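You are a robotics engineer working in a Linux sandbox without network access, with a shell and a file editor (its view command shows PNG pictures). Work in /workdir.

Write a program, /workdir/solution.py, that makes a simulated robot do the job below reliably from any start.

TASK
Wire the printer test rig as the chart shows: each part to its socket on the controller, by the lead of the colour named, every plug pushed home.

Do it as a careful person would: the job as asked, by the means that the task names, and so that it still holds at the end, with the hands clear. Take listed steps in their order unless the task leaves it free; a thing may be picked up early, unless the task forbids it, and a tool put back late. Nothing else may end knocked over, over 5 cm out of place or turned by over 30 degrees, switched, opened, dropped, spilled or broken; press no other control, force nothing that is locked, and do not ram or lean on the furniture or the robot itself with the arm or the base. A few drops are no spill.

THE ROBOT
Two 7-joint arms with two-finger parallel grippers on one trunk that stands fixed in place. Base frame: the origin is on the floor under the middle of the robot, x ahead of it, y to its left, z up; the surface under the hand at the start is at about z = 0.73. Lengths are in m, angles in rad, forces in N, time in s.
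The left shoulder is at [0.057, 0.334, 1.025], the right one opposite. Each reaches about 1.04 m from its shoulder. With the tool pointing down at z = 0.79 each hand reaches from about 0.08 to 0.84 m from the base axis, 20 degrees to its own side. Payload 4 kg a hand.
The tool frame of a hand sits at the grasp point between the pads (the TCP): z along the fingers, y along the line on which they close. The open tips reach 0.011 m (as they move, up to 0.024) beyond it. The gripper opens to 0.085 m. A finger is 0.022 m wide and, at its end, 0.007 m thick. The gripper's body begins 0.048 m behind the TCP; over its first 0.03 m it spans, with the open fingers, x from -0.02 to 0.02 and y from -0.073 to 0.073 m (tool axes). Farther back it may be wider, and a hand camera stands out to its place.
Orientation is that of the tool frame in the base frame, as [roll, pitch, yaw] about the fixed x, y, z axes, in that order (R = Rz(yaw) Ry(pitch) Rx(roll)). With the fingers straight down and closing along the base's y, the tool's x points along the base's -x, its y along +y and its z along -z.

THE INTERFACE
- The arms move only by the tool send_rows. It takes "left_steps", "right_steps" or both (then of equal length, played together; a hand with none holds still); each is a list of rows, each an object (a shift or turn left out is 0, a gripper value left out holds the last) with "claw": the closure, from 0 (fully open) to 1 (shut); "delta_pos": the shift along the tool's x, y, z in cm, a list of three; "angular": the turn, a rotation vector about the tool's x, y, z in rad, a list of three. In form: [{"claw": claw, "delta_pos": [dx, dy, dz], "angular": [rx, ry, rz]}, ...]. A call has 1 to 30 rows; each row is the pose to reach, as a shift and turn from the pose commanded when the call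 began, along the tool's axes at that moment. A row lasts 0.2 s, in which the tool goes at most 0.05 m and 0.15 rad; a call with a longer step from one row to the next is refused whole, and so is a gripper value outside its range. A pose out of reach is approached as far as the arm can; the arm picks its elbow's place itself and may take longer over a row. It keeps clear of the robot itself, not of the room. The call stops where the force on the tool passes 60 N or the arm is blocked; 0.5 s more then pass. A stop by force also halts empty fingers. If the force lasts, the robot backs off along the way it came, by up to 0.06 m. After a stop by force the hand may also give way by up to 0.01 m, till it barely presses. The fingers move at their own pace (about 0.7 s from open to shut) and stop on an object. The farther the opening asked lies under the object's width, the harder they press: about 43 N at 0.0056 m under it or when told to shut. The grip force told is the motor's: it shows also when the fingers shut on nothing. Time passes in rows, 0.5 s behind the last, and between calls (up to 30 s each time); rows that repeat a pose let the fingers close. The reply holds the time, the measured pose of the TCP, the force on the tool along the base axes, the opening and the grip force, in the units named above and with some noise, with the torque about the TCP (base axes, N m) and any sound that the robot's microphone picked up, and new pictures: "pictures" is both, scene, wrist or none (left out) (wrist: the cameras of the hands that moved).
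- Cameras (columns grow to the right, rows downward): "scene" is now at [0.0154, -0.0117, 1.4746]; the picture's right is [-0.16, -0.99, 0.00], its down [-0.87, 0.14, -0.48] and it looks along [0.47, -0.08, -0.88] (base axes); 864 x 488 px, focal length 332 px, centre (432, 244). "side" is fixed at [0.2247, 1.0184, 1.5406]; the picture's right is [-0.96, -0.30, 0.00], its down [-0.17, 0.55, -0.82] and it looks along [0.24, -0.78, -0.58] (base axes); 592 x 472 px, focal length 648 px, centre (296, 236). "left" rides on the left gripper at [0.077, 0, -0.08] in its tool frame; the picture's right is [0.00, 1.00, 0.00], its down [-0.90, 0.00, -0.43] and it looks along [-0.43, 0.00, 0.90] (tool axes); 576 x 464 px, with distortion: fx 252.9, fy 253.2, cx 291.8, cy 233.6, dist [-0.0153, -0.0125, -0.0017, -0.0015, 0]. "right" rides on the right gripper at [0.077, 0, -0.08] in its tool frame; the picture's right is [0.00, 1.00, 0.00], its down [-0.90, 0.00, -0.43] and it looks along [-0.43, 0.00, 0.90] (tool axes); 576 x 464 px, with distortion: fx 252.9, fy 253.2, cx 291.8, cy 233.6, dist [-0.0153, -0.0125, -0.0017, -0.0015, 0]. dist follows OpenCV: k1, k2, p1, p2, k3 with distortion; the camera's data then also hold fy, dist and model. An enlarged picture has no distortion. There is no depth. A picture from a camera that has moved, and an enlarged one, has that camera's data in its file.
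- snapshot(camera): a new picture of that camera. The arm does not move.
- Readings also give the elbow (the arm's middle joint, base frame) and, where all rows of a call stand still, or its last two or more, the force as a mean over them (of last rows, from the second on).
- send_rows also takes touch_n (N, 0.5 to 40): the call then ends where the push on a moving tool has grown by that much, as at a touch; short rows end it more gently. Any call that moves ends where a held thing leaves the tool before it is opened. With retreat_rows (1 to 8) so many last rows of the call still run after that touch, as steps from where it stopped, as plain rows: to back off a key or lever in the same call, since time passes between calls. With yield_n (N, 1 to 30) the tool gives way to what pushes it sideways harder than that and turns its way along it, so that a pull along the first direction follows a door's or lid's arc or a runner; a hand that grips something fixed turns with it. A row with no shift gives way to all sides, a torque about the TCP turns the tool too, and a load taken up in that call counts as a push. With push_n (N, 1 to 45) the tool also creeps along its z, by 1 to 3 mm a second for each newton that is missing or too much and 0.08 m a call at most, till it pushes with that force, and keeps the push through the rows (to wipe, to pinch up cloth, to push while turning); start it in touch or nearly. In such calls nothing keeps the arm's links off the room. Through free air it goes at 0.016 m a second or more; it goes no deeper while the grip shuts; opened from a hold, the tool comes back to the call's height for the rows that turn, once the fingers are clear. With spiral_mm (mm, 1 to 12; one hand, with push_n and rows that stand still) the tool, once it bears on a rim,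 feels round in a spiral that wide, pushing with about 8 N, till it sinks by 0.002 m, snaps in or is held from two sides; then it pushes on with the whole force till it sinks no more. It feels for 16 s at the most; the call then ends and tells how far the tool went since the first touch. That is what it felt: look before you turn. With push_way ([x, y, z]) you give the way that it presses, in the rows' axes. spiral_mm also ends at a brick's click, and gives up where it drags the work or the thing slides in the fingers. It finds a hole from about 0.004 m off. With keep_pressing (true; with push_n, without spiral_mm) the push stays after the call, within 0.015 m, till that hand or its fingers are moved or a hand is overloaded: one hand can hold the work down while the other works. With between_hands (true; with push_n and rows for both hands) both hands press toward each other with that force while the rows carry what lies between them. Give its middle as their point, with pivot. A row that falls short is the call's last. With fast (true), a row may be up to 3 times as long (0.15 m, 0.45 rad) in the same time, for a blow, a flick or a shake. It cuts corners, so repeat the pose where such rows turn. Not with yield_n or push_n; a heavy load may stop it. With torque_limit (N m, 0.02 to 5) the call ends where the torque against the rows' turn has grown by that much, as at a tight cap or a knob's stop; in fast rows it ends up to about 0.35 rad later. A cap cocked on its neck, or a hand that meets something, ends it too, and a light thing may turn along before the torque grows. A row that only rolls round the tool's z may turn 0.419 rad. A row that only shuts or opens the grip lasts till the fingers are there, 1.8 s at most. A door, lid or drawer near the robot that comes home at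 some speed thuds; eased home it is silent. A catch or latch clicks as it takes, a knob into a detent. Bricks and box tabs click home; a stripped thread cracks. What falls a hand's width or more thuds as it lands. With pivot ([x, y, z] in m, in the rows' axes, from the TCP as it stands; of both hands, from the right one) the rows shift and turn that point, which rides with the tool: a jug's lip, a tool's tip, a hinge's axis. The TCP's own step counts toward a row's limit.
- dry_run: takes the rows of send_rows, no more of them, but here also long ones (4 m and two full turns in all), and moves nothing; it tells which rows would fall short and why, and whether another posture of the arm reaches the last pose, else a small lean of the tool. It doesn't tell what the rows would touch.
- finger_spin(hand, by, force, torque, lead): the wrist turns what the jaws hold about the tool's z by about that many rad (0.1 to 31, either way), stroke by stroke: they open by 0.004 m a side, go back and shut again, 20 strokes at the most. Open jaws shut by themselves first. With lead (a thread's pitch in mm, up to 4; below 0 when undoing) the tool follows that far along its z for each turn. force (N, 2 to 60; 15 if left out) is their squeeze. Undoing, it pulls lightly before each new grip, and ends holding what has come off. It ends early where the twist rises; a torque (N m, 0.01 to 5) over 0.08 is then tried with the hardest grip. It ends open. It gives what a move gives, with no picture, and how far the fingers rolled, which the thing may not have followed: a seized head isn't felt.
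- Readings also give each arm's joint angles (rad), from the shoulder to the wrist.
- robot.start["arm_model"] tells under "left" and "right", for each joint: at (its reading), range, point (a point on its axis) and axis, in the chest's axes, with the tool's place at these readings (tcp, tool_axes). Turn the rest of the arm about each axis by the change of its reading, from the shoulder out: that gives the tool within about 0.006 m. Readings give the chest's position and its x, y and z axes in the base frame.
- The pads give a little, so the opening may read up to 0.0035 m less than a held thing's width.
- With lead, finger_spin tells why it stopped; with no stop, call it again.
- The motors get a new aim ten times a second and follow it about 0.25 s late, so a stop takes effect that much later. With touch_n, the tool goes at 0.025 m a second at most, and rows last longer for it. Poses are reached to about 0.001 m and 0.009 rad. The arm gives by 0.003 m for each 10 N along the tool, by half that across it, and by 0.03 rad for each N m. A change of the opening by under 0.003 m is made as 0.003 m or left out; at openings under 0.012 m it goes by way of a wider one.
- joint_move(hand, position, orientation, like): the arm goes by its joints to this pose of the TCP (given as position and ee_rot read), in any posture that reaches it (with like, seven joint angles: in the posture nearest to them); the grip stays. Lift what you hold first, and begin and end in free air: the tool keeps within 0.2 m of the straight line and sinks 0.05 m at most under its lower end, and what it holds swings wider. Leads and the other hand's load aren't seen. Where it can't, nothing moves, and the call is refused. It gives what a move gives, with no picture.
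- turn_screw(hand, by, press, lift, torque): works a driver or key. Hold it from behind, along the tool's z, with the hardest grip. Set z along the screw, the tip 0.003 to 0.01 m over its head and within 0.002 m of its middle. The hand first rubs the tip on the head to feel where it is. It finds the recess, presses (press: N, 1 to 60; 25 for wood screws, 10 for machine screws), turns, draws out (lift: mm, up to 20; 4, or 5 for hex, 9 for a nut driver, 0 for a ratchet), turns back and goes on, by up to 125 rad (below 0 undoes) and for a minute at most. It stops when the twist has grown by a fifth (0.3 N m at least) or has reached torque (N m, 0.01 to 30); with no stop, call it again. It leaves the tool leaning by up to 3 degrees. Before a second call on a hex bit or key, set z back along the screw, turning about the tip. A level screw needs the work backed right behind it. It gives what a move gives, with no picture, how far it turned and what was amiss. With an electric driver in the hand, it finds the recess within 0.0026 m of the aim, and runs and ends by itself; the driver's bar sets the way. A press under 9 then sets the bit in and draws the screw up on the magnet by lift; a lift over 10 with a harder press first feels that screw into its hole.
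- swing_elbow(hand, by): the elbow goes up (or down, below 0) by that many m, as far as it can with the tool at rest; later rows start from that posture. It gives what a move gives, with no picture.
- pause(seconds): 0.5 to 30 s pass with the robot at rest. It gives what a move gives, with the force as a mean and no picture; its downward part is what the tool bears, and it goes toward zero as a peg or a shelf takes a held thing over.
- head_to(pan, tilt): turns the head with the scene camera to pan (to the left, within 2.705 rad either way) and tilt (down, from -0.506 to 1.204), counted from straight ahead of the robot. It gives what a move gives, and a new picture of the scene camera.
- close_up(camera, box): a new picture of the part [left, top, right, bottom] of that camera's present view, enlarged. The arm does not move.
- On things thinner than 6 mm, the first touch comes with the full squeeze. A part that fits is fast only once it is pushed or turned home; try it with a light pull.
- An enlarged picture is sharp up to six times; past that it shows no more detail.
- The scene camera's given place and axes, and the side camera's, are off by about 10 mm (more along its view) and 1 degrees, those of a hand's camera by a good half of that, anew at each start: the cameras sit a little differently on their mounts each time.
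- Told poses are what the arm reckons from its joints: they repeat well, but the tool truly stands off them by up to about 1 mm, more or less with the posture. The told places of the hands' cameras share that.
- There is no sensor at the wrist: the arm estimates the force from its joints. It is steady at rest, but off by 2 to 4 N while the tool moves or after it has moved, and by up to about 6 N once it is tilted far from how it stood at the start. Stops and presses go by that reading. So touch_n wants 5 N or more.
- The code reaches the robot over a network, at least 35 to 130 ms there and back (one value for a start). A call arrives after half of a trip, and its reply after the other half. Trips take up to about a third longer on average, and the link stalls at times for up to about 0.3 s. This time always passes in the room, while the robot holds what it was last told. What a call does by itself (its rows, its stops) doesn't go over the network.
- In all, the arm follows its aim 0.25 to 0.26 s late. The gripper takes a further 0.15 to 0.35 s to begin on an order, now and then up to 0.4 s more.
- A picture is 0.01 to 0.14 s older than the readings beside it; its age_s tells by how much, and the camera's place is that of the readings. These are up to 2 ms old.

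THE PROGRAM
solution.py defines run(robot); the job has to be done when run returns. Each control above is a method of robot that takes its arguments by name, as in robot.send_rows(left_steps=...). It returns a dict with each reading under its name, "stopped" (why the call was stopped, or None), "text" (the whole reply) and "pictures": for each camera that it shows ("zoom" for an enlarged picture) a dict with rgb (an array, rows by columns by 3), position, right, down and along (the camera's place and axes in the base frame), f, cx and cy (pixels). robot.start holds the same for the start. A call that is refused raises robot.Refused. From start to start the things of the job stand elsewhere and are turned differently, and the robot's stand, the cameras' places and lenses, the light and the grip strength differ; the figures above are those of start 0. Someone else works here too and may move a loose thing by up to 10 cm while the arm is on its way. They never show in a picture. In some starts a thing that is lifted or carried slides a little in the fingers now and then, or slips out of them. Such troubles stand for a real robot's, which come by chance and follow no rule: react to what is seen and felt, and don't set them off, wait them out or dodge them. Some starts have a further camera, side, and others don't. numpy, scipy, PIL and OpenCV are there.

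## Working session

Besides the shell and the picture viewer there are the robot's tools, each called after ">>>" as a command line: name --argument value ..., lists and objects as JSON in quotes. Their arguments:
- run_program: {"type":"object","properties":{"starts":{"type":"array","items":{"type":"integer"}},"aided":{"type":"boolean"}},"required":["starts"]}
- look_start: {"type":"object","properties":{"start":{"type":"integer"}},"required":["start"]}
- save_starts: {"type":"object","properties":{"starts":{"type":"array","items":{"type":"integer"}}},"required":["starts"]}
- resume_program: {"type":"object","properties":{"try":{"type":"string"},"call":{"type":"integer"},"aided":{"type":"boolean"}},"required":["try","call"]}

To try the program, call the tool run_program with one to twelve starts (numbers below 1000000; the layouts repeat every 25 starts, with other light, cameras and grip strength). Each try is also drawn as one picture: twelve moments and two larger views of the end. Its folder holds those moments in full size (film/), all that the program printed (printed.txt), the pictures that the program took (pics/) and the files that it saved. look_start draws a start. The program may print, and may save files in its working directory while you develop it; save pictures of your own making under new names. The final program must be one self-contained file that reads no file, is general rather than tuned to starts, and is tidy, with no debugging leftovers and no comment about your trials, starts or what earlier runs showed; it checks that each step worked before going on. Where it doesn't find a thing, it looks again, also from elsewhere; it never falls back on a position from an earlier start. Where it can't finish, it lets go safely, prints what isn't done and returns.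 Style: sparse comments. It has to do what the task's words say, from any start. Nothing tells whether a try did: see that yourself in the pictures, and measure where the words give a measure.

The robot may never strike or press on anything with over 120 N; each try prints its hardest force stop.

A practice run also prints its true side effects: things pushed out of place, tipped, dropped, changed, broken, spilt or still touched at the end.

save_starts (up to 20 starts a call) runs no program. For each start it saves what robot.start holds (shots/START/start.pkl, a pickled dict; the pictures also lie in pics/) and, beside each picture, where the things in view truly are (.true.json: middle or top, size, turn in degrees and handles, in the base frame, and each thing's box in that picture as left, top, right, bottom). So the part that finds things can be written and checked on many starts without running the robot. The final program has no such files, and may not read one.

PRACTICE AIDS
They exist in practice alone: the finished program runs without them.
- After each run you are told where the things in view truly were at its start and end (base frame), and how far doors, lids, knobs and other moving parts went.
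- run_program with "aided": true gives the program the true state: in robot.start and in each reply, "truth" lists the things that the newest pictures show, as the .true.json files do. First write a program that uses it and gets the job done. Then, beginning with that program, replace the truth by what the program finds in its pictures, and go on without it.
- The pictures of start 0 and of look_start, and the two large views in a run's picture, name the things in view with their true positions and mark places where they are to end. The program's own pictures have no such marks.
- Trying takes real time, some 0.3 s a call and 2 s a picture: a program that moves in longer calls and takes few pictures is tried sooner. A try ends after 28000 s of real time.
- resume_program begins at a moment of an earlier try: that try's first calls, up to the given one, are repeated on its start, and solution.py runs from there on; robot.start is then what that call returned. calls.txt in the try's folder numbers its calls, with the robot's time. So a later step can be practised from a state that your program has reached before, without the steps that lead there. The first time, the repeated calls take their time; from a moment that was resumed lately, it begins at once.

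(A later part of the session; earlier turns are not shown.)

```bash
cd /workdir; ls runs | tail -3; cut -c1-230 runs/012_start0/out.txt | grep -v '^ends' | grep -v '#' | head -150
```

```text
008_start26
008_start4
012_start0
10 42 [0.34 0.63 1.  ] [0.6902 0.02   0.73  ] -0.0025
10 45 [0.38 0.6  1.04] [0.69   0.0197 0.73  ] -0.0035
10 45 [0.36 0.6  1.04] [0.69   0.0197 0.73  ] -0.0035
orange plug for heater: from [-0.156  0.165] to [-0.23  0.01] lay call 42
  pick orange [-0.1555  0.1651] h -0.00 side False score 0.92 room [0.06 0.06] [0.06 0.04] left lean 0.0 twist 0.00
  grip open 0.018 tips 0.002 err [0.1 0.2 0.2] F [-0.36 -0.93  0.98] offset [0.1 0.6 0.2] score 0.80 dh -0.020
  carried None [ 0.9 -0.8 -0.5] 0.018
red plug for controller X: from [-0.125  0.033] to [-0.013  0.02 ] insert call 61
  pick red [-0.1243  0.0336] h -0.20 side False score 0.94 room [0.06 0.06] [0.06 0.06] left lean 0.1 twist 0.00
  grip open 0.018 tips 0.002 err [-0.2  0.5  0.3] F [-0.41 -1.91  0.31] offset [-0.4  0.4  0.3] score 0.84 dh -0.007
  carried None [ 0.6 -1.4 -1.4] 0.018
  line up controller X seen True hole [ 0.5 -0.1  0. ] slid [ 0.1 -0.3  0.  -0.4 -4.1] share 0.81
  press controller X True -0.8/0 1.4/-1 3.0/1 4.5/7 5.2/9 7.3/8 7.8/12 8.8/16 8.9/20 9.9/21 10.0/25 10.2/29 13.8/24 [-24.   8.   8.]
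red plug for X motor: from [-0.094  0.114] to [-0.013  0.245] insert call 96
  pick red [-0.0929  0.1149] h 0.54 side False score 0.93 room [0.06 0.06] [0.06 0.06] left lean 0.0 twist 0.00
  grip open 0.018 tips 0.002 err [ 0.4 -0.8 -0.2] F [ 0.29 -1.45  0.42] offset [-0.1  0.9 -0.2] score 0.74 dh 0.006
  carried None [ 0.4 -2.  -0.6] 0.018
  line up X motor seen True hole [-0.   0.1  0. ] slid [ 0.3  0.6  0.  -0.1 -5.2] share 0.82
  press X motor True 0.1/2 2.1/4 3.1/6 3.7/8 4.6/10 6.9/7 7.4/10 8.5/15 9.1/18 9.2/21 13.5/17 [-17.   1.   5.]
green plug for controller Y: from [-0.158  0.292] to [-0.08  0.13] lay call 129
  pick green [-0.1592  0.292 ] h 0.36 side False score 0.94 room [0.06 0.06] [0.06 0.06] left lean 0.0 twist 0.00
  grip open 0.018 tips 0.002 err [ 0.1  0.  -0.1] F [ 0.44 -1.34  0.03] offset [-0.2  0.9 -0.1] score 0.77 dh -0.003
  carried None [-1.2  0.   0.3] 0.018
green plug for Y motor: from [-0.179  0.351] to [-0.013  0.175] insert call 148
  pick green [-0.1786  0.3523] h 1.26 side False score 0.93 room [0.06 0.06] [0.06 0.06] left lean 0.0 twist 0.00
  grip open 0.018 tips 0.002 err [0.5 0.4 0.2] F [ 0.08 -1.43  1.58] offset [0.9 1.  0.2] score 0.72 dh 0.013
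  carried None [-0.4 -2.2 -0.5] 0.018
  line up Y motor seen True hole [ 0. -0.  0.] slid [ 0.9  0.2  0.   0.  -2.9] share 0.86
  press Y motor True -0.3/0 1.5/1 2.2/3 3.3/5 5.7/3 7.4/11 8.0/13 12.4/9 [-9.  1.  2.]
green plug for controller Y: from [-0.077  0.126] to [-0.013  0.06 ] insert call 178
  pick green [-0.077   0.1268] h 0.00 side False score 0.95 room [0.06 0.06] [0.058 0.06 ] left lean 0.0 twist 0.00
  grip open 0.018 tips 0.002 err [ 0.1  0.5 -0.3] F [ 0.91 -2.07 -0.53] offset [-0.1  0.6 -0.3] score 0.87 dh -0.017
  carried None [-0.4 -0.4 -1.1] 0.018
  line up controller Y seen True hole [0.9 0.1 0. ] slid [ 0.5  0.  -0.  -0.  -3.9] share 0.85
  press controller Y True -0.6/-1 1.2/1 1.8/2 3.1/7 3.6/9 6.1/7 6.5/10 7.2/13 7.6/16 8.3/19 8.4/22 12.5/18 [-18.   3.   5.]
blue plug for controller FAN: from [-0.063 -0.112] to [-0.2  -0.07] lay call 212
  pick blue [-0.0633 -0.1131] h -0.02 side False score 0.94 room [0.06  0.056] [0.06  0.054] right lean 0.0 twist 0.00
  grip open 0.018 tips 0.002 err [-0.1  0.3 -0.3] F [-0.63  2.5  -1.1 ] offset [ 0.   0.2 -0.3] score 0.82 dh -0.010
  carried None [-0.1  0.7 -0.9] 0.018
blue plug for fan: from [-0.066 -0.039] to [-0.23  0.09] lay call 231
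  pick blue [-0.0664 -0.0385] h -0.06 side False score 0.94 room [0.06 0.06] [0.06 0.06] right lean 0.0 twist 0.00
  grip open 0.018 tips 0.002 err [0.6 0.3 0.2] F [-1.59  1.87 -0.66] offset [ 0.8 -0.   0.2] score 0.87 dh -0.005
  carried None [ 0.6  2.5 -2.4] 0.018
purple plug for feed motor: from [-0.097 -0.252] to [-0.013 -0.245] insert call 250
  pick purple [-0.0974 -0.2534] h -0.11 side False score 0.95 room [0.06  0.034] [0.06  0.032] right lean 0.0 twist 0.00
  grip open 0.018 tips 0.002 err [ 0.2 -0.  -0.4] F [-0.86  2.24 -1.77] offset [ 0.2  0.2 -0.4] score 0.84 dh -0.024
  carried None [-0.7  1.4 -1.5] 0.018
  line up feed motor seen True hole [ 0.  -0.1  0. ] slid [ 0.1  0.3 -0.  -0.1 -3.7] share 0.86
  press feed motor True 0.2/-1 1.9/-1 3.2/1 7.0/3 7.5/5 8.3/8 8.9/10 9.6/13 13.6/10 [-10.  -2.   4.]
purple plug for controller FEED: from [-0.085 -0.177] to [-0.013 -0.02 ] insert call 281
  pick purple [-0.0857 -0.178 ] h 0.12 side False score 0.95 room [0.06 0.06] [0.06 0.06] right lean 0.1 twist 0.00
  grip open 0.018 tips 0.002 err [ 0.4 -0.3  0. ] F [0.43 0.77 0.07] offset [ 0.2 -0.1  0. ] score 0.80 dh -0.005
  carried None [ 1.   0.6 -1.1] 0.018
  line up controller FEED seen True hole [-0.1 -0.1  0. ] slid [ 0.1  0.   0.  -0.4 -2.6] share 0.80
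  press controller FEED True 1.2/-0 2.5/1 3.2/3 4.8/8 7.2/7 7.3/10 8.0/13 8.8/17 8.9/20 12.8/20 [-20.  -6.   7.]
blue plug for controller FAN: from [-0.181 -0.07 ] to [-0.2  -0.06] lay call 313
  pick blue [-0.1822 -0.0715] h -0.28 side False score 0.95 room [0.06 0.06] [0.06 0.06] right lean 0.0 twist 0.00
  grip open 0.018 tips 0.002 err [-0.3  0.1  0.5] F [-1.4   0.54 -0.93] offset [-0.4 -0.   0.5] score 0.85 dh -0.014
  carried None [ 0.3  2.9 -1.8] 0.018
yellow plug for controller Z: from [-0.073 -0.293] to [-0.07 -0.12] lay call 332
  pick yellow [-0.0717 -0.295 ] h -0.13 side False score 0.89 room [0.06 0.06] [0.06 0.06] right lean 0.0 twist 0.00
  grip open 0.018 tips 0.002 err [-0.1  0.2 -0.3] F [-0.45  2.03  0.7 ] offset [-0.1  0.2 -0.3] score 0.78 dh -0.025
  carried None [ 0.7  0.9 -2.4] 0.018
yellow plug for Z motor: from [-0.089 -0.331] to [-0.013 -0.175] insert call 351
  pick yellow [-0.0877 -0.332 ] h -0.88 side False score 0.92 room [0.06 0.06] [0.06 0.06] right lean 0.0 twist -0.00
  grip open 0.018 tips 0.002 err [ 0.   0.9 -0.3] F [-0.63  1.31 -0.74] offset [-0.9 -0.1 -0.3] score 0.79 dh -0.004
  carried None [-0.2  1.  -0.8] 0.018
  line up Z motor seen True hole [-0.1 -0.2  0. ] slid [-0.4  0.   0.  -0.3 -1.7] share 0.77
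  press Z motor True -0.2/-0 1.9/0 3.1/2 5.5/7 8.1/7 8.4/10 8.7/13 9.2/16 10.4/19 10.5/22 14.2/18 [-18.  -2.   5.]
yellow plug for controller Z: from [-0.068 -0.119] to [-0.013 -0.06 ] insert call 384
  pick yellow [-0.0675 -0.1199] h 0.15 side False score 0.87 room [0.06 0.06] [0.06 0.06] right lean 0.0 twist 0.00
  grip open 0.018 tips 0.002 err [0.3 0.1 0.4] F [ 0.61  2.01 -1.31] offset [ 0.7 -0.1  0.4] score 0.76 dh 0.014
  carried None [-0.9  0.6 -1. ] 0.018
  line up controller Z seen True hole [-0.1 -0.   0. ] slid [ 0.7  0.1  0.  -0.3  0.8] share 0.76
  press controller Z True 0.2/1 1.9/2 2.7/4 3.7/6 6.0/6 6.6/9 7.7/12 8.2/14 10.8/15 12.5/14 [-14.  -4.   4.]
blue plug for fan: from [-0.222  0.091] to [-0.12 -0.02] lay call 416
  pick blue [-0.2229  0.0891] h 0.51 side False score 0.93 room [0.06 0.06] [0.042 0.06 ] left lean 0.0 twist 0.00
  grip open 0.018 tips 0.002 err [0.1 0.  0.8] F [ 0.32 -1.52  0.63] offset [-0.3  0.7  0.8] score 0.76 dh 0.010
  carried None [ 0.1 -0.4  0. ] 0.018
orange plug for controller HEAT: from [-0.152  0.127] to [-0.21  0.08] lay call 435
  pick orange [-0.1528  0.1267] h -0.05 side False score 0.80 room [0.06 0.06] [-0.001 -0.002] left lean 0.0 twist 0.00
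  grip open 0.018 tips 0.0055 err [ 0.1 -0.3  0.9] F [ 1.53 -1.47  4.11] offset [-3.5  0.7  0.9] score 0.61 dh -0.010
  carried stopped in row 1 (left hand): the force on the tool changed by as much as was asked; the commanded pose now lies on the row's line, as far along as the tool got [ 5.  -2.5 -0.3] 0.018
TROUBLE the orange lead was held up on the way call 451
orange plug for controller HEAT: from [-0.151  0.123] to [-0.21  0.08] lay call 455
  pick orange [-0.1514  0.1225] h -0.13 side False score 0.78 room [0.06 0.06] [-0.002 -0.002] left lean 0.0 twist 0.00
  grip open 0.018 tips 0.0055 err [0.1 0.2 0.7] F [ 1.38 -1.93  3.98] offset [-1.5  0.1  0.7] score 0.63 dh -0.004
  carried stopped in row 1 (left hand): the force on the tool changed by as much as was asked; the commanded pose now lies on the row's line, as far along as the tool got [ 4.7 -1.  -1.5] 0.018
TROUBLE the orange lead was held up on the way call 471
orange plug for controller HEAT: from [-0.15   0.121] to [-0.21  0.08] lay call 475
  pick orange [-0.1489  0.1216] h -0.18 side False score 0.80 room [0.06 0.06] [-0.002 -0.002] left lean 0.0 twist 0.00
  grip open 0.018 tips 0.0055 err [ 0.2 -0.1  0.3] F [ 0.48 -0.78  0.37] offset [ 0.3 -0.   0.3] score 0.65 dh -0.002
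  carried stopped in row 1 (left hand): the force on the tool changed by as much as was asked; the commanded pose now lies on the row's line, as far along as the tool got [ 4.3 -1.1 -2. ] 0.018
TROUBLE the orange lead was held up on the way call 491
orange plug for controller HEAT: from [-0.148  0.119] to [-0.21  0.08] lay call 495
  pick orange [-0.1474  0.1198] h -0.19 side False score 0.80 room [0.06 0.06] [0.006 0.003] left lean 0.0 twist 0.00
  grip open 0.018 tips 0.0055 err [-0.2 -0.7  0.3] F [ 2.4  -1.53  0.3 ] offset [-0.2 -0.3  0.3] score 0.72 dh -0.015
  carried stopped in row 1 (left hand): the force on the tool changed by as much as was asked; the commanded pose now lies on the row's line, as far along as the tool got [ 3.5 -0.1 -0.6] 0.018
TROUBLE the orange lead was held up on the way call 511
orange plug for controller HEAT: from [-0.147  0.117] to [-0.21  0.08] lay call 515
  pick orange [-0.1471  0.1179] h -0.20 side False score 0.80 room [0.06 0.06] [0.012 0.004] left lean 0.0 twist 0.00
  grip open 0.018 tips 0.0055 err [-0.1  0.6  0.2] F [ 0.3  -1.55  0.82] offset [-0.1  0.3  0.2] score 0.67 dh -0.011
  carried stopped in row 1 (left hand): the force on the tool changed by as much as was asked; the commanded pose now lies on the row's line, as far along as the tool got [ 3.6 -0.8 -1.3] 0.018
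TROUBLE the orange lead was held up on the way call 531
orange plug for controller HEAT: from [-0.146  0.117] to [-0.21  0.08] lay call 535
  pick orange [-0.1461  0.1177] h -0.21 side False score 0.82 room [0.06 0.06] [0.012 0.011] left lean 0.0 twist 0.00
  grip open 0.018 tips 0.0055 err [-0.4 -0.6  0.3] F [ 2.36 -1.27  0.85] offset [0.1 0.4 0.3] score 0.68 dh -0.007
  carried stopped in row 1 (left hand): the force on the tool changed by as much as was asked; the commanded pose now lies on the row's line, as far along as the tool got [ 3.7 -0.7 -2.2] 0.018
TROUBLE the orange lead was held up on the way call 551
seated 8 troubles 6 moves 21
```

```bash
cd /workdir && ls && ls runs && wc -l src/*.py && cat src/p1_base.py
```

```text
pics
runs
shots
solution.py
src
start0
tmp
002_start0
003_start0
004_start0
005_start0
006_start9
007_start0
007_start1
007_start10
007_start11
007_start2
007_start3
007_start4
007_start5
007_start6
007_start7
007_start8
007_start9
008_start26
008_start4
012_start0
   38 src/dev.py
  200 src/p1_base.py
   66 src/p2_fit.py
  150 src/p3_rig.py
  185 src/p4_plugs.py
   87 src/p5_bench.py
  191 src/p6_hand.py
  170 src/p7_plan.py
 1087 total
"""Wires the printer test rig: each lead is walked to its part and its controller socket, one plug at a time."""
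import itertools
from collections import namedtuple

import cv2
import numpy as np
from scipy import ndimage
from scipy.optimize import least_squares, linear_sum_assignment
from scipy.spatial.transform import Rotation

TABLE = 0.73
UP = np.array([0.0, 0.0, 1.0])


class Trouble(Exception):
    """A step did not work."""


def wrap(angle):
    return (angle + np.pi) % (2 * np.pi) - np.pi


def direction(heading):
    return np.array([np.cos(heading), np.sin(heading), 0.0])


def turned(heading):
    return Rotation.from_rotvec(heading * UP).as_matrix()


def hand_axes(heading, lean=0.0, roll=0.0):
    """Tool axes with the camera looking along `heading` and the fingers tipped that way by `lean`."""
    return Rotation.from_euler('ZXY', [heading, roll, np.pi - lean]).as_matrix()


# ---------------------------------------------------------------- cameras

class View:
    """A pinhole picture. `mount` corrects the told camera pose: a turn and a shift in the camera's axes."""

    def __init__(self, picture, mount=None):
        self.rgb = picture.get('rgb')
        self.f = picture['f']
        self.centre = np.array([picture['cx'], picture['cy']]) - 0.5
        u, _, vt = np.linalg.svd(np.column_stack([picture['right'], picture['down'], picture['along']]))
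        self.told = u @ vt, np.array(picture['position'], float)
        self.remount(np.zeros(6) if mount is None else mount)

    def remount(self, mount):
        axes, position = self.told
        self.axes = axes @ Rotation.from_rotvec(mount[:3]).as_matrix()
        self.position = position + axes @ mount[3:]
        return self

    def project(self, points):
        q = (np.asarray(points) - self.position) @ self.axes
        return self.centre + self.f * q[..., :2] / np.maximum(q[..., 2:], 1e-3)

    def cast(self, pixels, z):
        """Where the rays of these pixels meet the level plane at height z."""
        xy = (np.asarray(pixels, float) - self.centre) / self.f
        rays = np.concatenate([xy, np.ones_like(xy[..., :1])], -1) @ self.axes.T
        return self.position + rays * (z - self.position[2]) / np.minimum(rays[..., 2:], -1e-3)

    def covers(self, points, margin=0):
        uv = self.project(points)
        return np.all((uv >= margin) & (uv <= np.array(self.rgb.shape[1::-1]) - 1 - margin), -1)

    def sample(self, points, image=None):
        uv = self.project(points).astype(np.float32)
        return cv2.remap(self.rgb if image is None else image, uv[..., 0], uv[..., 1], cv2.INTER_LINEAR)


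def enlarged(robot, camera, whole, points, most=6.0):
    """The closest picture of `camera` that holds all the points; `whole` is its present full view."""
    size = np.array(whole.rgb.shape[1::-1], float)
    uv = whole.project(points).reshape(-1, 2)
    low, high = uv.min(0), uv.max(0)
    half = size / 2 * np.clip(((high - low) / size).max(), 1 / most, 1)
    middle = np.clip((low + high) / 2, half, size - half)
    box = np.round([*(middle - half), *(middle + half)]).astype(int).tolist()
    return robot.close_up(camera=camera, box=box)['pictures']['zoom']


# ---------------------------------------------------------------- arms

Pose = namedtuple('Pose', 'position heading lean roll', defaults=(0.0, 0.0))

PARK_JOINTS = [-1.0, 0.35, -0.64, 1.5, 0.21, 1.37, 1.92]
WRIST_LENGTH = 0.3095
WRIST_REACH = 0.715


def claw_for(opening):
    return float(np.interp(opening, [0.0, 0.0173, 0.034, 0.0592, 0.0852], [1.0, 0.8, 0.6, 0.3, 0.0]))


class Arm:
    def __init__(self, robot, side):
        self.robot, self.side = robot, side
        self.sign = 1 if side == 'left' else -1
        self.shoulder = np.array(robot.start['chest position']) + [0.057, self.sign * 0.334, 0.0]
        self.home = Pose(np.array([0.42, self.sign * 0.55, 1.07]), self.sign * np.pi / 2)
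        self.mount = np.zeros(6)
        self.heading = 0.0
        self.read(robot.start)
        self.camera = View(robot.start['pictures'][side])
        self.camera_in_tool = self.axes.T @ self.camera.axes, self.axes.T @ (self.camera.position - self.position)

    def read(self, reply):
        get = lambda name: reply[f'{self.side}_{name}']
        self.position = np.array(get('position'), float)
        self.axes = Rotation.from_euler('xyz', get('ee_rot')).as_matrix()
        self.force = np.array(reply.get(f'{self.side}_mean force', get('ft_force')), float)
        self.opening = get('opening')
        self.joints = np.array(get('joint angles'))
        y, z = self.axes[:, 1], self.axes[:, 2]
        self.heading += wrap(np.arctan2(-y[0], y[1]) - self.heading)
        self.pose = Pose(self.position, self.heading, np.arcsin(z @ direction(self.heading)), np.arcsin(y[2]))
        return reply

    def wrist(self, pose):
        return pose.position - WRIST_LENGTH * hand_axes(*pose[1:])[:, 2] - self.shoulder

    def middle_heading(self, pose):
        """The heading that is about midway in the travel of the last joint, with the elbow out."""
        x, y, _ = self.wrist(pose)
        return np.arctan2(y, x) + self.sign * (np.pi - 0.65)

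    def unwound(self, pose):
        middle = self.middle_heading(pose)
        return pose._replace(heading=middle + wrap(pose.heading - middle))

    def between(self, poses, step, turn):
        last, out = self.pose, []
        for pose in poses:
            a, b = np.r_[last.position, last[1:]], np.r_[pose.position, pose[1:]]
            count = max(1, np.linalg.norm(b[:3] - a[:3]) / step, np.linalg.norm(b[3:] - a[3:]) / turn)
            out += [Pose(c[:3], *c[3:]) for c in np.linspace(a, b, int(np.ceil(count)) + 1)[1:]]
            last = pose
        return out

    def rows(self, poses):
        return [{'delta_pos': (100 * self.axes.T @ (p.position - self.position)).tolist(),
                 'angular': Rotation.from_matrix(self.axes.T @ hand_axes(*p[1:])).as_rotvec().tolist()} for p in poses]

    def send(self, rows, **options):
        return self.read(self.robot.send_rows(**{f'{self.side}_steps': rows}, **options))

    def reaches(self, poses):
        if any(np.linalg.norm(self.wrist(p)) > WRIST_REACH for p in poses):
            return False
        try:
            reply = self.robot.dry_run(**{f'{self.side}_steps': self.rows(self.between(poses, 0.25, 0.7))})
        except self.robot.Refused:
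            return False
        return 'short' not in reply['text']

    def move(self, *poses, step=0.04, opening=None, **options):
        """Goes through the poses. Returns why it stopped on the way, or None."""
        path = self.between(poses, step, 0.12)
        while path:
            part, path = path[:22], path[22:]
            rows = self.rows(part if path else part + part[-1:])
            if opening is not None:
                rows[0]['claw'] = claw_for(opening)
            self.heading = part[len(part) // 2].heading
            reply = self.send(rows, **options)
            if reply['stopped']:
                return reply['stopped']
            if np.linalg.norm(self.position - part[-1].position) > 0.02 or abs(self.heading - part[-1].heading) > 0.15:
                return 'out of reach'
        return None

    def go(self, *poses, **options):
        reason = self.move(*poses, **options)
        if reason:
            raise Trouble(f'the {self.side} arm stopped: {reason}')

    def shift(self, by, still=0, **options):
        """Shifts the commanded pose, keeping whatever load is on the tool."""
        count = int(np.ceil(max(np.linalg.norm(by) / 0.01, 1)))
        rows = [{'delta_pos': (100 * self.axes.T @ by * min(i + 1, count) / count).tolist()} for i in range(count + still)]
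        return self.send(rows, **options)

    def grip(self, opening):
        return self.send([{'claw': claw_for(opening)}] * 3)

    def look(self, points, most=4.0):
        axes, position = self.camera_in_tool
        self.camera.told = self.axes @ axes, self.position + self.axes @ position
        return View(enlarged(self.robot, self.side, self.camera.remount(self.mount), points, most), self.mount)

    def take_home_posture(self):
        self.go(self.pose._replace(position=np.r_[self.position[:2], max(self.position[2], self.home.position[2])]))
        turn = Rotation.from_matrix(hand_axes(self.home.heading)).as_euler('xyz')
        self.heading = self.home.heading
        self.read(self.robot.joint_move(hand=self.side, position=self.home.position.tolist(),
                                        orientation=turn.tolist(), like=PARK_JOINTS))
```

```bash
cd /workdir && cat src/p4_plugs.py src/p5_bench.py
```

```text
# ---------------------------------------------------------------- the leads

HUES = {'red': 2, 'orange': 25, 'yellow': 52, 'green': 132, 'blue': 218, 'purple': 262}
HALF_BODY = np.array([0.013, 0.009, 0.007])
CELL = 0.001

Plug = namedtuple('Plug', 'colour position heading on_side score')


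def plug_shape():
    """The rounded body and the cable's boot, as convex point clouds; x points to the tip."""
    ball = box_corners(*[(0, 1)] * 3)[1:]
    ball /= np.linalg.norm(ball, axis=1)[:, None]
    body = (box_corners(*[(-1, 1)] * 3)[:, None] * (HALF_BODY - 0.002 + 0.002 * ball)).reshape(-1, 3)
    ring = np.array([[0, np.cos(a), np.sin(a)] for a in np.arange(12) * np.pi / 6])
    return body, np.vstack([0.0045 * ring - [0.013, 0, 0], 0.003 * ring - [0.021, 0, 0]])


BODY, BOOT = plug_shape()
TIP = box_corners((0.013, 0.026), (-0.006, 0.006), (-0.004, 0.004))
CABLE_STUB = box_corners((-0.033, -0.021), (-0.002, 0.002), (-0.003, 0.001))
FIXTURES = [box_corners((-0.023, 0.084), (-0.36, 0.36), (0, 0.012)), CONTROLLER,
            box_corners((0.005, 0.035), (-0.33, -0.3), (0.05, 0.11))] + [
    box_corners((0, 0.045), (y - 0.021, y + 0.021), (0.012, 0.062)) for y in (-0.315, -0.245, -0.175, 0.175, 0.245, 0.315)]


def plug_axes(heading, on_side=False, pitch=0.0):
    return Rotation.from_euler('ZYX', [heading, pitch, np.pi / 2 * on_side]).as_matrix()


def chroma(image):
    """Colourfulness as a complex number whose angle is the hue."""
    r, g, b = np.moveaxis(image, -1, 0)
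    return (r - (g + b) / 2 + 0.866j * (g - b)) / (image.max(-1) + 0.15)


def restored(image):
    """Undoes the camera's roll-off of highlights, which washes out sunlit colours."""
    image = np.asarray(image, np.float32)
    return np.where(image > 200, 200 + 55 * np.arctanh(np.maximum(image - 200, 0) / 56.5), image).astype(np.float32)


def hue_gap(tint, colour):
    return np.abs(wrap(np.angle(tint) - np.radians(HUES[colour])))


def seat(socket):
    return np.array([-HALF_BODY[0], socket.y, socket.z])


def large_pieces(mask):
    pieces = cv2.connectedComponents(cv2.morphologyEx(mask.astype(np.uint8), cv2.MORPH_OPEN, np.ones((2, 2))))[1]
    return np.where(np.bincount(pieces.ravel())[pieces] > 70, pieces, 0)


class TableMap:
    """The table in front of the rig as seen from above, a millimetre to a cell, with the cells of each lead."""

    def __init__(self, views, rig, xs, ys, seated=()):
        self.rig, self.eye = rig, rig.local(views[0].position)
        self.cells = grid(np.arange(*xs, CELL), np.arange(*ys, CELL), [HALF_BODY[2]])
        points = rig.world(self.cells)
        self.image = np.zeros(self.cells.shape, np.float32)
        self.seen = np.zeros(self.cells.shape[:2], bool)
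        for view in views:
            inside = view.covers(points, 1)
            smooth = cv2.GaussianBlur(restored(view.rgb), (0, 0), max(0.5, CELL * view.f / self.eye[2] / 3))
            self.image[inside] = view.sample(points, smooth)[inside]
            self.seen |= inside
        fixtures = FIXTURES + [1.15 * BODY + seat(s) for s in seated]
        self.seen &= ~cv2.dilate(self.silhouette(fixtures), np.ones((7, 7))).astype(bool)
        self.table = self.table_colour()
        self.tint = np.where(self.seen, chroma(self.image / self.table), 0)
        nearest = np.argmin([hue_gap(self.tint, c) for c in HUES], 0)
        strength = np.clip((np.abs(self.tint) - 0.1) / 0.1, 0, 1).astype(np.float32)
        self.masks = {c: strength * (nearest == n) for n, c in enumerate(HUES)}
        self.leads = {c: large_pieces(m > 0.5) > 0 for c, m in self.masks.items()}
        self.plugs = {c: self.find_plugs(c) for c in HUES}

    def table_colour(self):
        usual = np.median(self.image[self.seen], 0) if self.seen.any() else np.full(3, 128.0)
        plain = self.seen & (np.abs(chroma(self.image / usual)) < 0.17) & (self.image[..., 1] > 0.45 * usual[1])
        weight = cv2.erode(plain.astype(np.float32), np.ones((3, 3)))[..., None]
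        total = cv2.blur(cv2.blur(np.dstack([self.image * weight, weight]), (31, 31)), (31, 31))
        return (total[..., :3] + 0.01 * usual) / (total[..., 3:] + 0.01)

    def index(self, points):
        return (np.asarray(points)[..., :2] - self.cells[0, 0, :2]) / CELL

    def shows(self, plug):
        cell = self.index(plug.position).astype(int)
        return bool(cell.min() >= 25 and np.all(cell + 25 < self.seen.shape) and self.seen[tuple(cell)])

    def silhouette(self, parts, corner=(0, 0), shape=None):
        out = np.zeros(shape or self.seen.shape, np.uint8)
        for part in parts:
            rays = part - self.eye
            flat = self.eye + rays * (HALF_BODY[2] - self.eye[2]) / np.minimum(rays[:, 2:], -0.01)
            hull = cv2.convexHull(np.round((self.index(flat) - corner)[:, ::-1] * 8).astype(np.int32))
            cv2.fillConvexPoly(out, hull, 1, shift=3)
        return out

    def cover(self, plug, parts=(BODY, BOOT), **window):
        return self.silhouette([p @ turned(plug.heading).T + plug.position for p in parts], **window)

    def match_plug(self, colour, mask, cell):
        """The best placing of a plug's silhouette on the mask near the given cell."""
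        half, slack = 45, 8
        padded = np.pad((mask - 0.5) * self.seen, half + slack).astype(np.float32)
        patch = padded[cell[0]:cell[0] + 2 * (half + slack) + 1, cell[1]:cell[1] + 2 * (half + slack) + 1]
        window, best = {'corner': cell - half, 'shape': (2 * half + 1,) * 2}, None
        for heading in np.arange(-np.pi, np.pi, np.pi / 24):
            plug = Plug(colour, self.cells[tuple(cell)], heading, False, 0)
            body, whole, tip = (self.cover(plug, p, **window) for p in ([BODY], [BODY, BOOT, CABLE_STUB], [TIP]))
            rim = cv2.dilate(body, np.ones((9, 9))) & ~cv2.dilate(whole, np.ones((2, 2)))
            template = (whole + 1.5 * (whole - body)) * (1 - tip) - rim
            scores = cv2.matchTemplate(patch, template.astype(np.float32), cv2.TM_CCORR) * 2 / np.abs(template).sum()
            if best is None or scores.max() > best.score:
                shift = (np.array(np.unravel_index(scores.argmax(), scores.shape)) - slack) * CELL
                best = plug._replace(position=plug.position + [*shift, 0], score=float(scores.max()))
        return best

    def find_plugs(self, colour):
        """The loose plugs of a colour, in the rig frame, the clearest first."""
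        mask, found = self.masks[colour].astype(np.float32), []
        for _ in range(5):
            bulk = cv2.GaussianBlur(mask, (0, 0), 5)
            if bulk.max() < 0.5:
                break
            cell = np.array(np.unravel_index(bulk.argmax(), bulk.shape))
            plug = self.match_plug(colour, mask, cell)
            mask *= 1 - cv2.dilate(self.cover(plug), np.ones((5, 5)))
            if plug.score > 0.4:
                found.append(plug)
        return sorted(found, key=lambda p: -p.score)

    def traps(self, upper, lower):
        """Whether one lead lies on another so that a plug of the lower one is caught inside its loop."""
        pieces, top = large_pieces(self.leads[lower]), self.leads[upper]
        near = sum(cv2.dilate((pieces == n).astype(np.uint8), np.ones((11, 11))) for n in np.unique(pieces)[1:])
        if np.sum((near > 1) & top) < 6:
            return False
        hull = cv2.convexHull(np.argwhere(top).astype(np.float32))
        return any(cv2.pointPolygonTest(hull, self.index(p.position).tolist(), True) > -10 for p in self.plugs[lower])

    def room_beside(self, plug):
        """How far it is from the plug's axis to the next plug, and to the next cable: (left, right) for each."""
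        others = [p for plugs in self.plugs.values() for p in plugs if np.linalg.norm(p.position - plug.position) > 0.012]
        solid = sum((self.cover(p, (BODY, BOOT, TIP)) for p in others), np.zeros(self.seen.shape)) > 0
        foreign = np.any([m for c, m in self.leads.items() if c != plug.colour], 0)
        own = self.leads[plug.colour] & ~cv2.dilate(self.cover(plug), np.ones((11, 11))).astype(bool)
        along, across, _ = np.moveaxis((self.cells - plug.position) @ turned(plug.heading), -1, 0)
        beside = np.abs(along + 0.002) < 0.015
        return [np.array([np.min(side * across[cells & beside & (side * across > -0.002)], initial=0.06) for side in (1, -1)])
                for cells in (solid, foreign | own)]


def lead_mask(view, table, centre, axes, colour):
    """A soft mask of the colour that the picture shows where the plug is expected; None if that is not its colour."""
    tint = chroma(cv2.GaussianBlur(restored(view.rgb), (0, 0), 1.0) / table)
    inside = np.zeros(tint.shape, np.uint8)
    cv2.fillConvexPoly(inside, cv2.convexHull(view.project(0.8 * BODY @ axes.T + centre).astype(np.int32)), 1)
    own = tint[(inside > 0) & (hue_gap(tint, colour) < 0.4) & (np.abs(tint) > 0.1)]
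    if len(own) < 0.3 * max(inside.sum(), 50):
        return None
    along = np.exp(-1j * np.angle(own.sum()))
    strength = lambda t: (t * along).real - 2 * np.maximum(np.abs((t * along).imag) - 0.02, 0)
    return np.clip(strength(tint) / max(np.percentile(strength(own), 30), 0.1), 0, 1).astype(np.float32)


def fit_plug(view, rig, table, plug, may_roll=True):
    """Refines a plug that lies on the table; its score becomes the share of its outline that was found."""
    mask = lead_mask(view, table, rig.world(plug.position), plug_axes(rig.heading + plug.heading), plug.colour)
    if mask is None:
        return plug._replace(score=0.0)
    fits = []
    for on_side in (False, True) if may_roll else (plug.on_side,):
        z = HALF_BODY[2 - on_side]
        place = lambda x: [rig.world(p @ plug_axes(x[2], on_side).T + [x[0], x[1], z]) for p in (BODY, BOOT)]
        x, share = fit_outline([(view, mask)], place, [*plug.position[:2], plug.heading], [0.01, 0.01, 0.4],
                               [0.008, 0.006, 0.004, 0.003, 0.002, 0.002, 0.002])
        fits.append(Plug(plug.colour, np.array([x[0], x[1], z]), x[2], on_side, share))
    return max(fits, key=lambda p: p.score)


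# ---------------------------------------------------------------- looking round

class Bench:
    """Knows where the rig is, and takes the arms to and from the table in front of it."""

    def __init__(self, robot):
        self.robot = robot
        self.arms = [Arm(robot, side) for side in ('left', 'right')]
        self.rig = self.rig_as_seen = self.scene = None
        self.seated = set()

    def waypoint(self, arm, pose):
        x, y, _ = self.rig.local(0.8 * pose.position + 0.2 * arm.home.position)
        return pose._replace(position=self.rig.world([min(x, -0.05), y, 0.19]))

    def route(self, arm, pose):
        at_home = np.linalg.norm(arm.position - arm.home.position) < 0.03
        return [self.waypoint(arm, pose), pose] if at_home else [pose]

    def park(self, arm):
        if np.linalg.norm(arm.position - arm.home.position) < 0.03:
            return
        level = arm.pose._replace(roll=0.0)
        lifted = level._replace(position=np.r_[arm.position[:2], max(arm.position[2], TABLE + 0.1)])
        arm.move(lifted, self.waypoint(arm, level), arm.home)
        if np.linalg.norm(arm.position - arm.home.position) > 0.02 or np.abs(arm.joints - PARK_JOINTS).max() > 0.5:
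            arm.take_home_posture()

    def find_rig(self):
        for pan, tilt in ((0, 0.9), (0, 0.7), (0.5, 0.9), (-0.5, 0.9), (0, 1.1)):
            self.scene = View(self.robot.head_to(pan=pan, tilt=tilt)['pictures']['scene'])
            ahead = self.scene.cast(self.scene.centre, TABLE)
            rig = spot_rig(View(enlarged(self.robot, 'scene', self.scene, ahead + box_corners((-0.3, 0.35), (-0.6, 0.6), [0]))))
            if rig is not None:
                around = rig.world(1.5 * CONTROLLER)
                self.rig_as_seen, _ = fit_controller(View(enlarged(self.robot, 'scene', self.scene, around)), rig, 0.01)
                self.rig = rig
                return
        raise Trouble('the rig was not found')

    def view_sockets(self, arm, point, swings, leans, whole=False):
        """A hand camera's picture of the sockets from the first of these hand attitudes that is in reach."""
        for swing, lean in itertools.product(swings, leans):
            pose = arm.unwound(Pose(self.rig.world(point), self.rig.heading + arm.sign * swing, lean))
            if arm.reaches(self.route(arm, pose)):
                arm.go(*self.route(arm, pose), opening=0.085)
                middle = self.rig.local(pose.position + 0.04 * direction(pose.heading))[1]
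                half = 0.4 if whole else 0.11
                return [(arm, arm.look(self.rig.world(box_corners([0], (middle - half, middle + half), (0.01, 0.05)))))]
        return []

    def survey(self):
        """Measures the rig's place, and how the hand cameras sit, from pictures of the sockets."""
        views = []
        for arm in self.arms:
            side = np.sign(self.rig.local(arm.home.position)[1])
            first = self.view_sockets(arm, [-0.06, 0.1 * side, 0.14], [0, 0.3], [0.15, 0.3, 0, 0.45, -0.15], whole=True)
            if first and not views:
                self.rig = snap_to_sockets(first[0][1], self.rig)
            views += first
            leans = [0, 0.15, 0.3, -0.15, 0.45]
            views += self.view_sockets(arm, [-0.05, 0.1 * side, 0.11], [0.7], leans)
            views += self.view_sockets(arm, [-0.05, 0.1 * side, 0.11], [-0.7, -0.35, -0.15], leans)
            views += self.view_sockets(arm, [-0.05, 0.18 * side, 0.085], [0, 0.3], [0.35, 0.2, 0, -0.15])
            views += self.view_sockets(arm, [-0.045, 0.27 * side, 0.09], [0, 0.3], leans)
            self.park(arm)
        for _ in range(3):
            self.rig, gaps = adjust(self.rig, self.arms, views)
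            print(len(views), len(gaps), np.percentile(gaps * 1000, [50, 90, 100]).round(2), self.rig.origin.round(4), round(self.rig.heading, 4))
        if np.sum(gaps < 0.0015) < 12:
            raise Trouble('the sockets were not found')

    def overview(self):
        for arm in self.arms:
            self.park(arm)
        rig = self.rig_as_seen
        tiles = [View(enlarged(self.robot, 'scene', self.scene, rig.world(box_corners((-0.36, 0), ys, [0]))))
                 for ys in ((-0.56, 0.01), (-0.01, 0.56))]
        return TableMap(tiles, rig, (-0.38, 0), (-0.58, 0.58), self.seated)

    def map_around(self, arm, point, half):
        """The table round a point of the rig frame, by the hand camera."""
        view = arm.look(self.rig.world(point + box_corners((-half, half), (-half, half), [0])))
        x, y, _ = point
        return view, TableMap([view], self.rig, (x - half, min(x + half, 0)), (y - half, y + half), self.seated)
```

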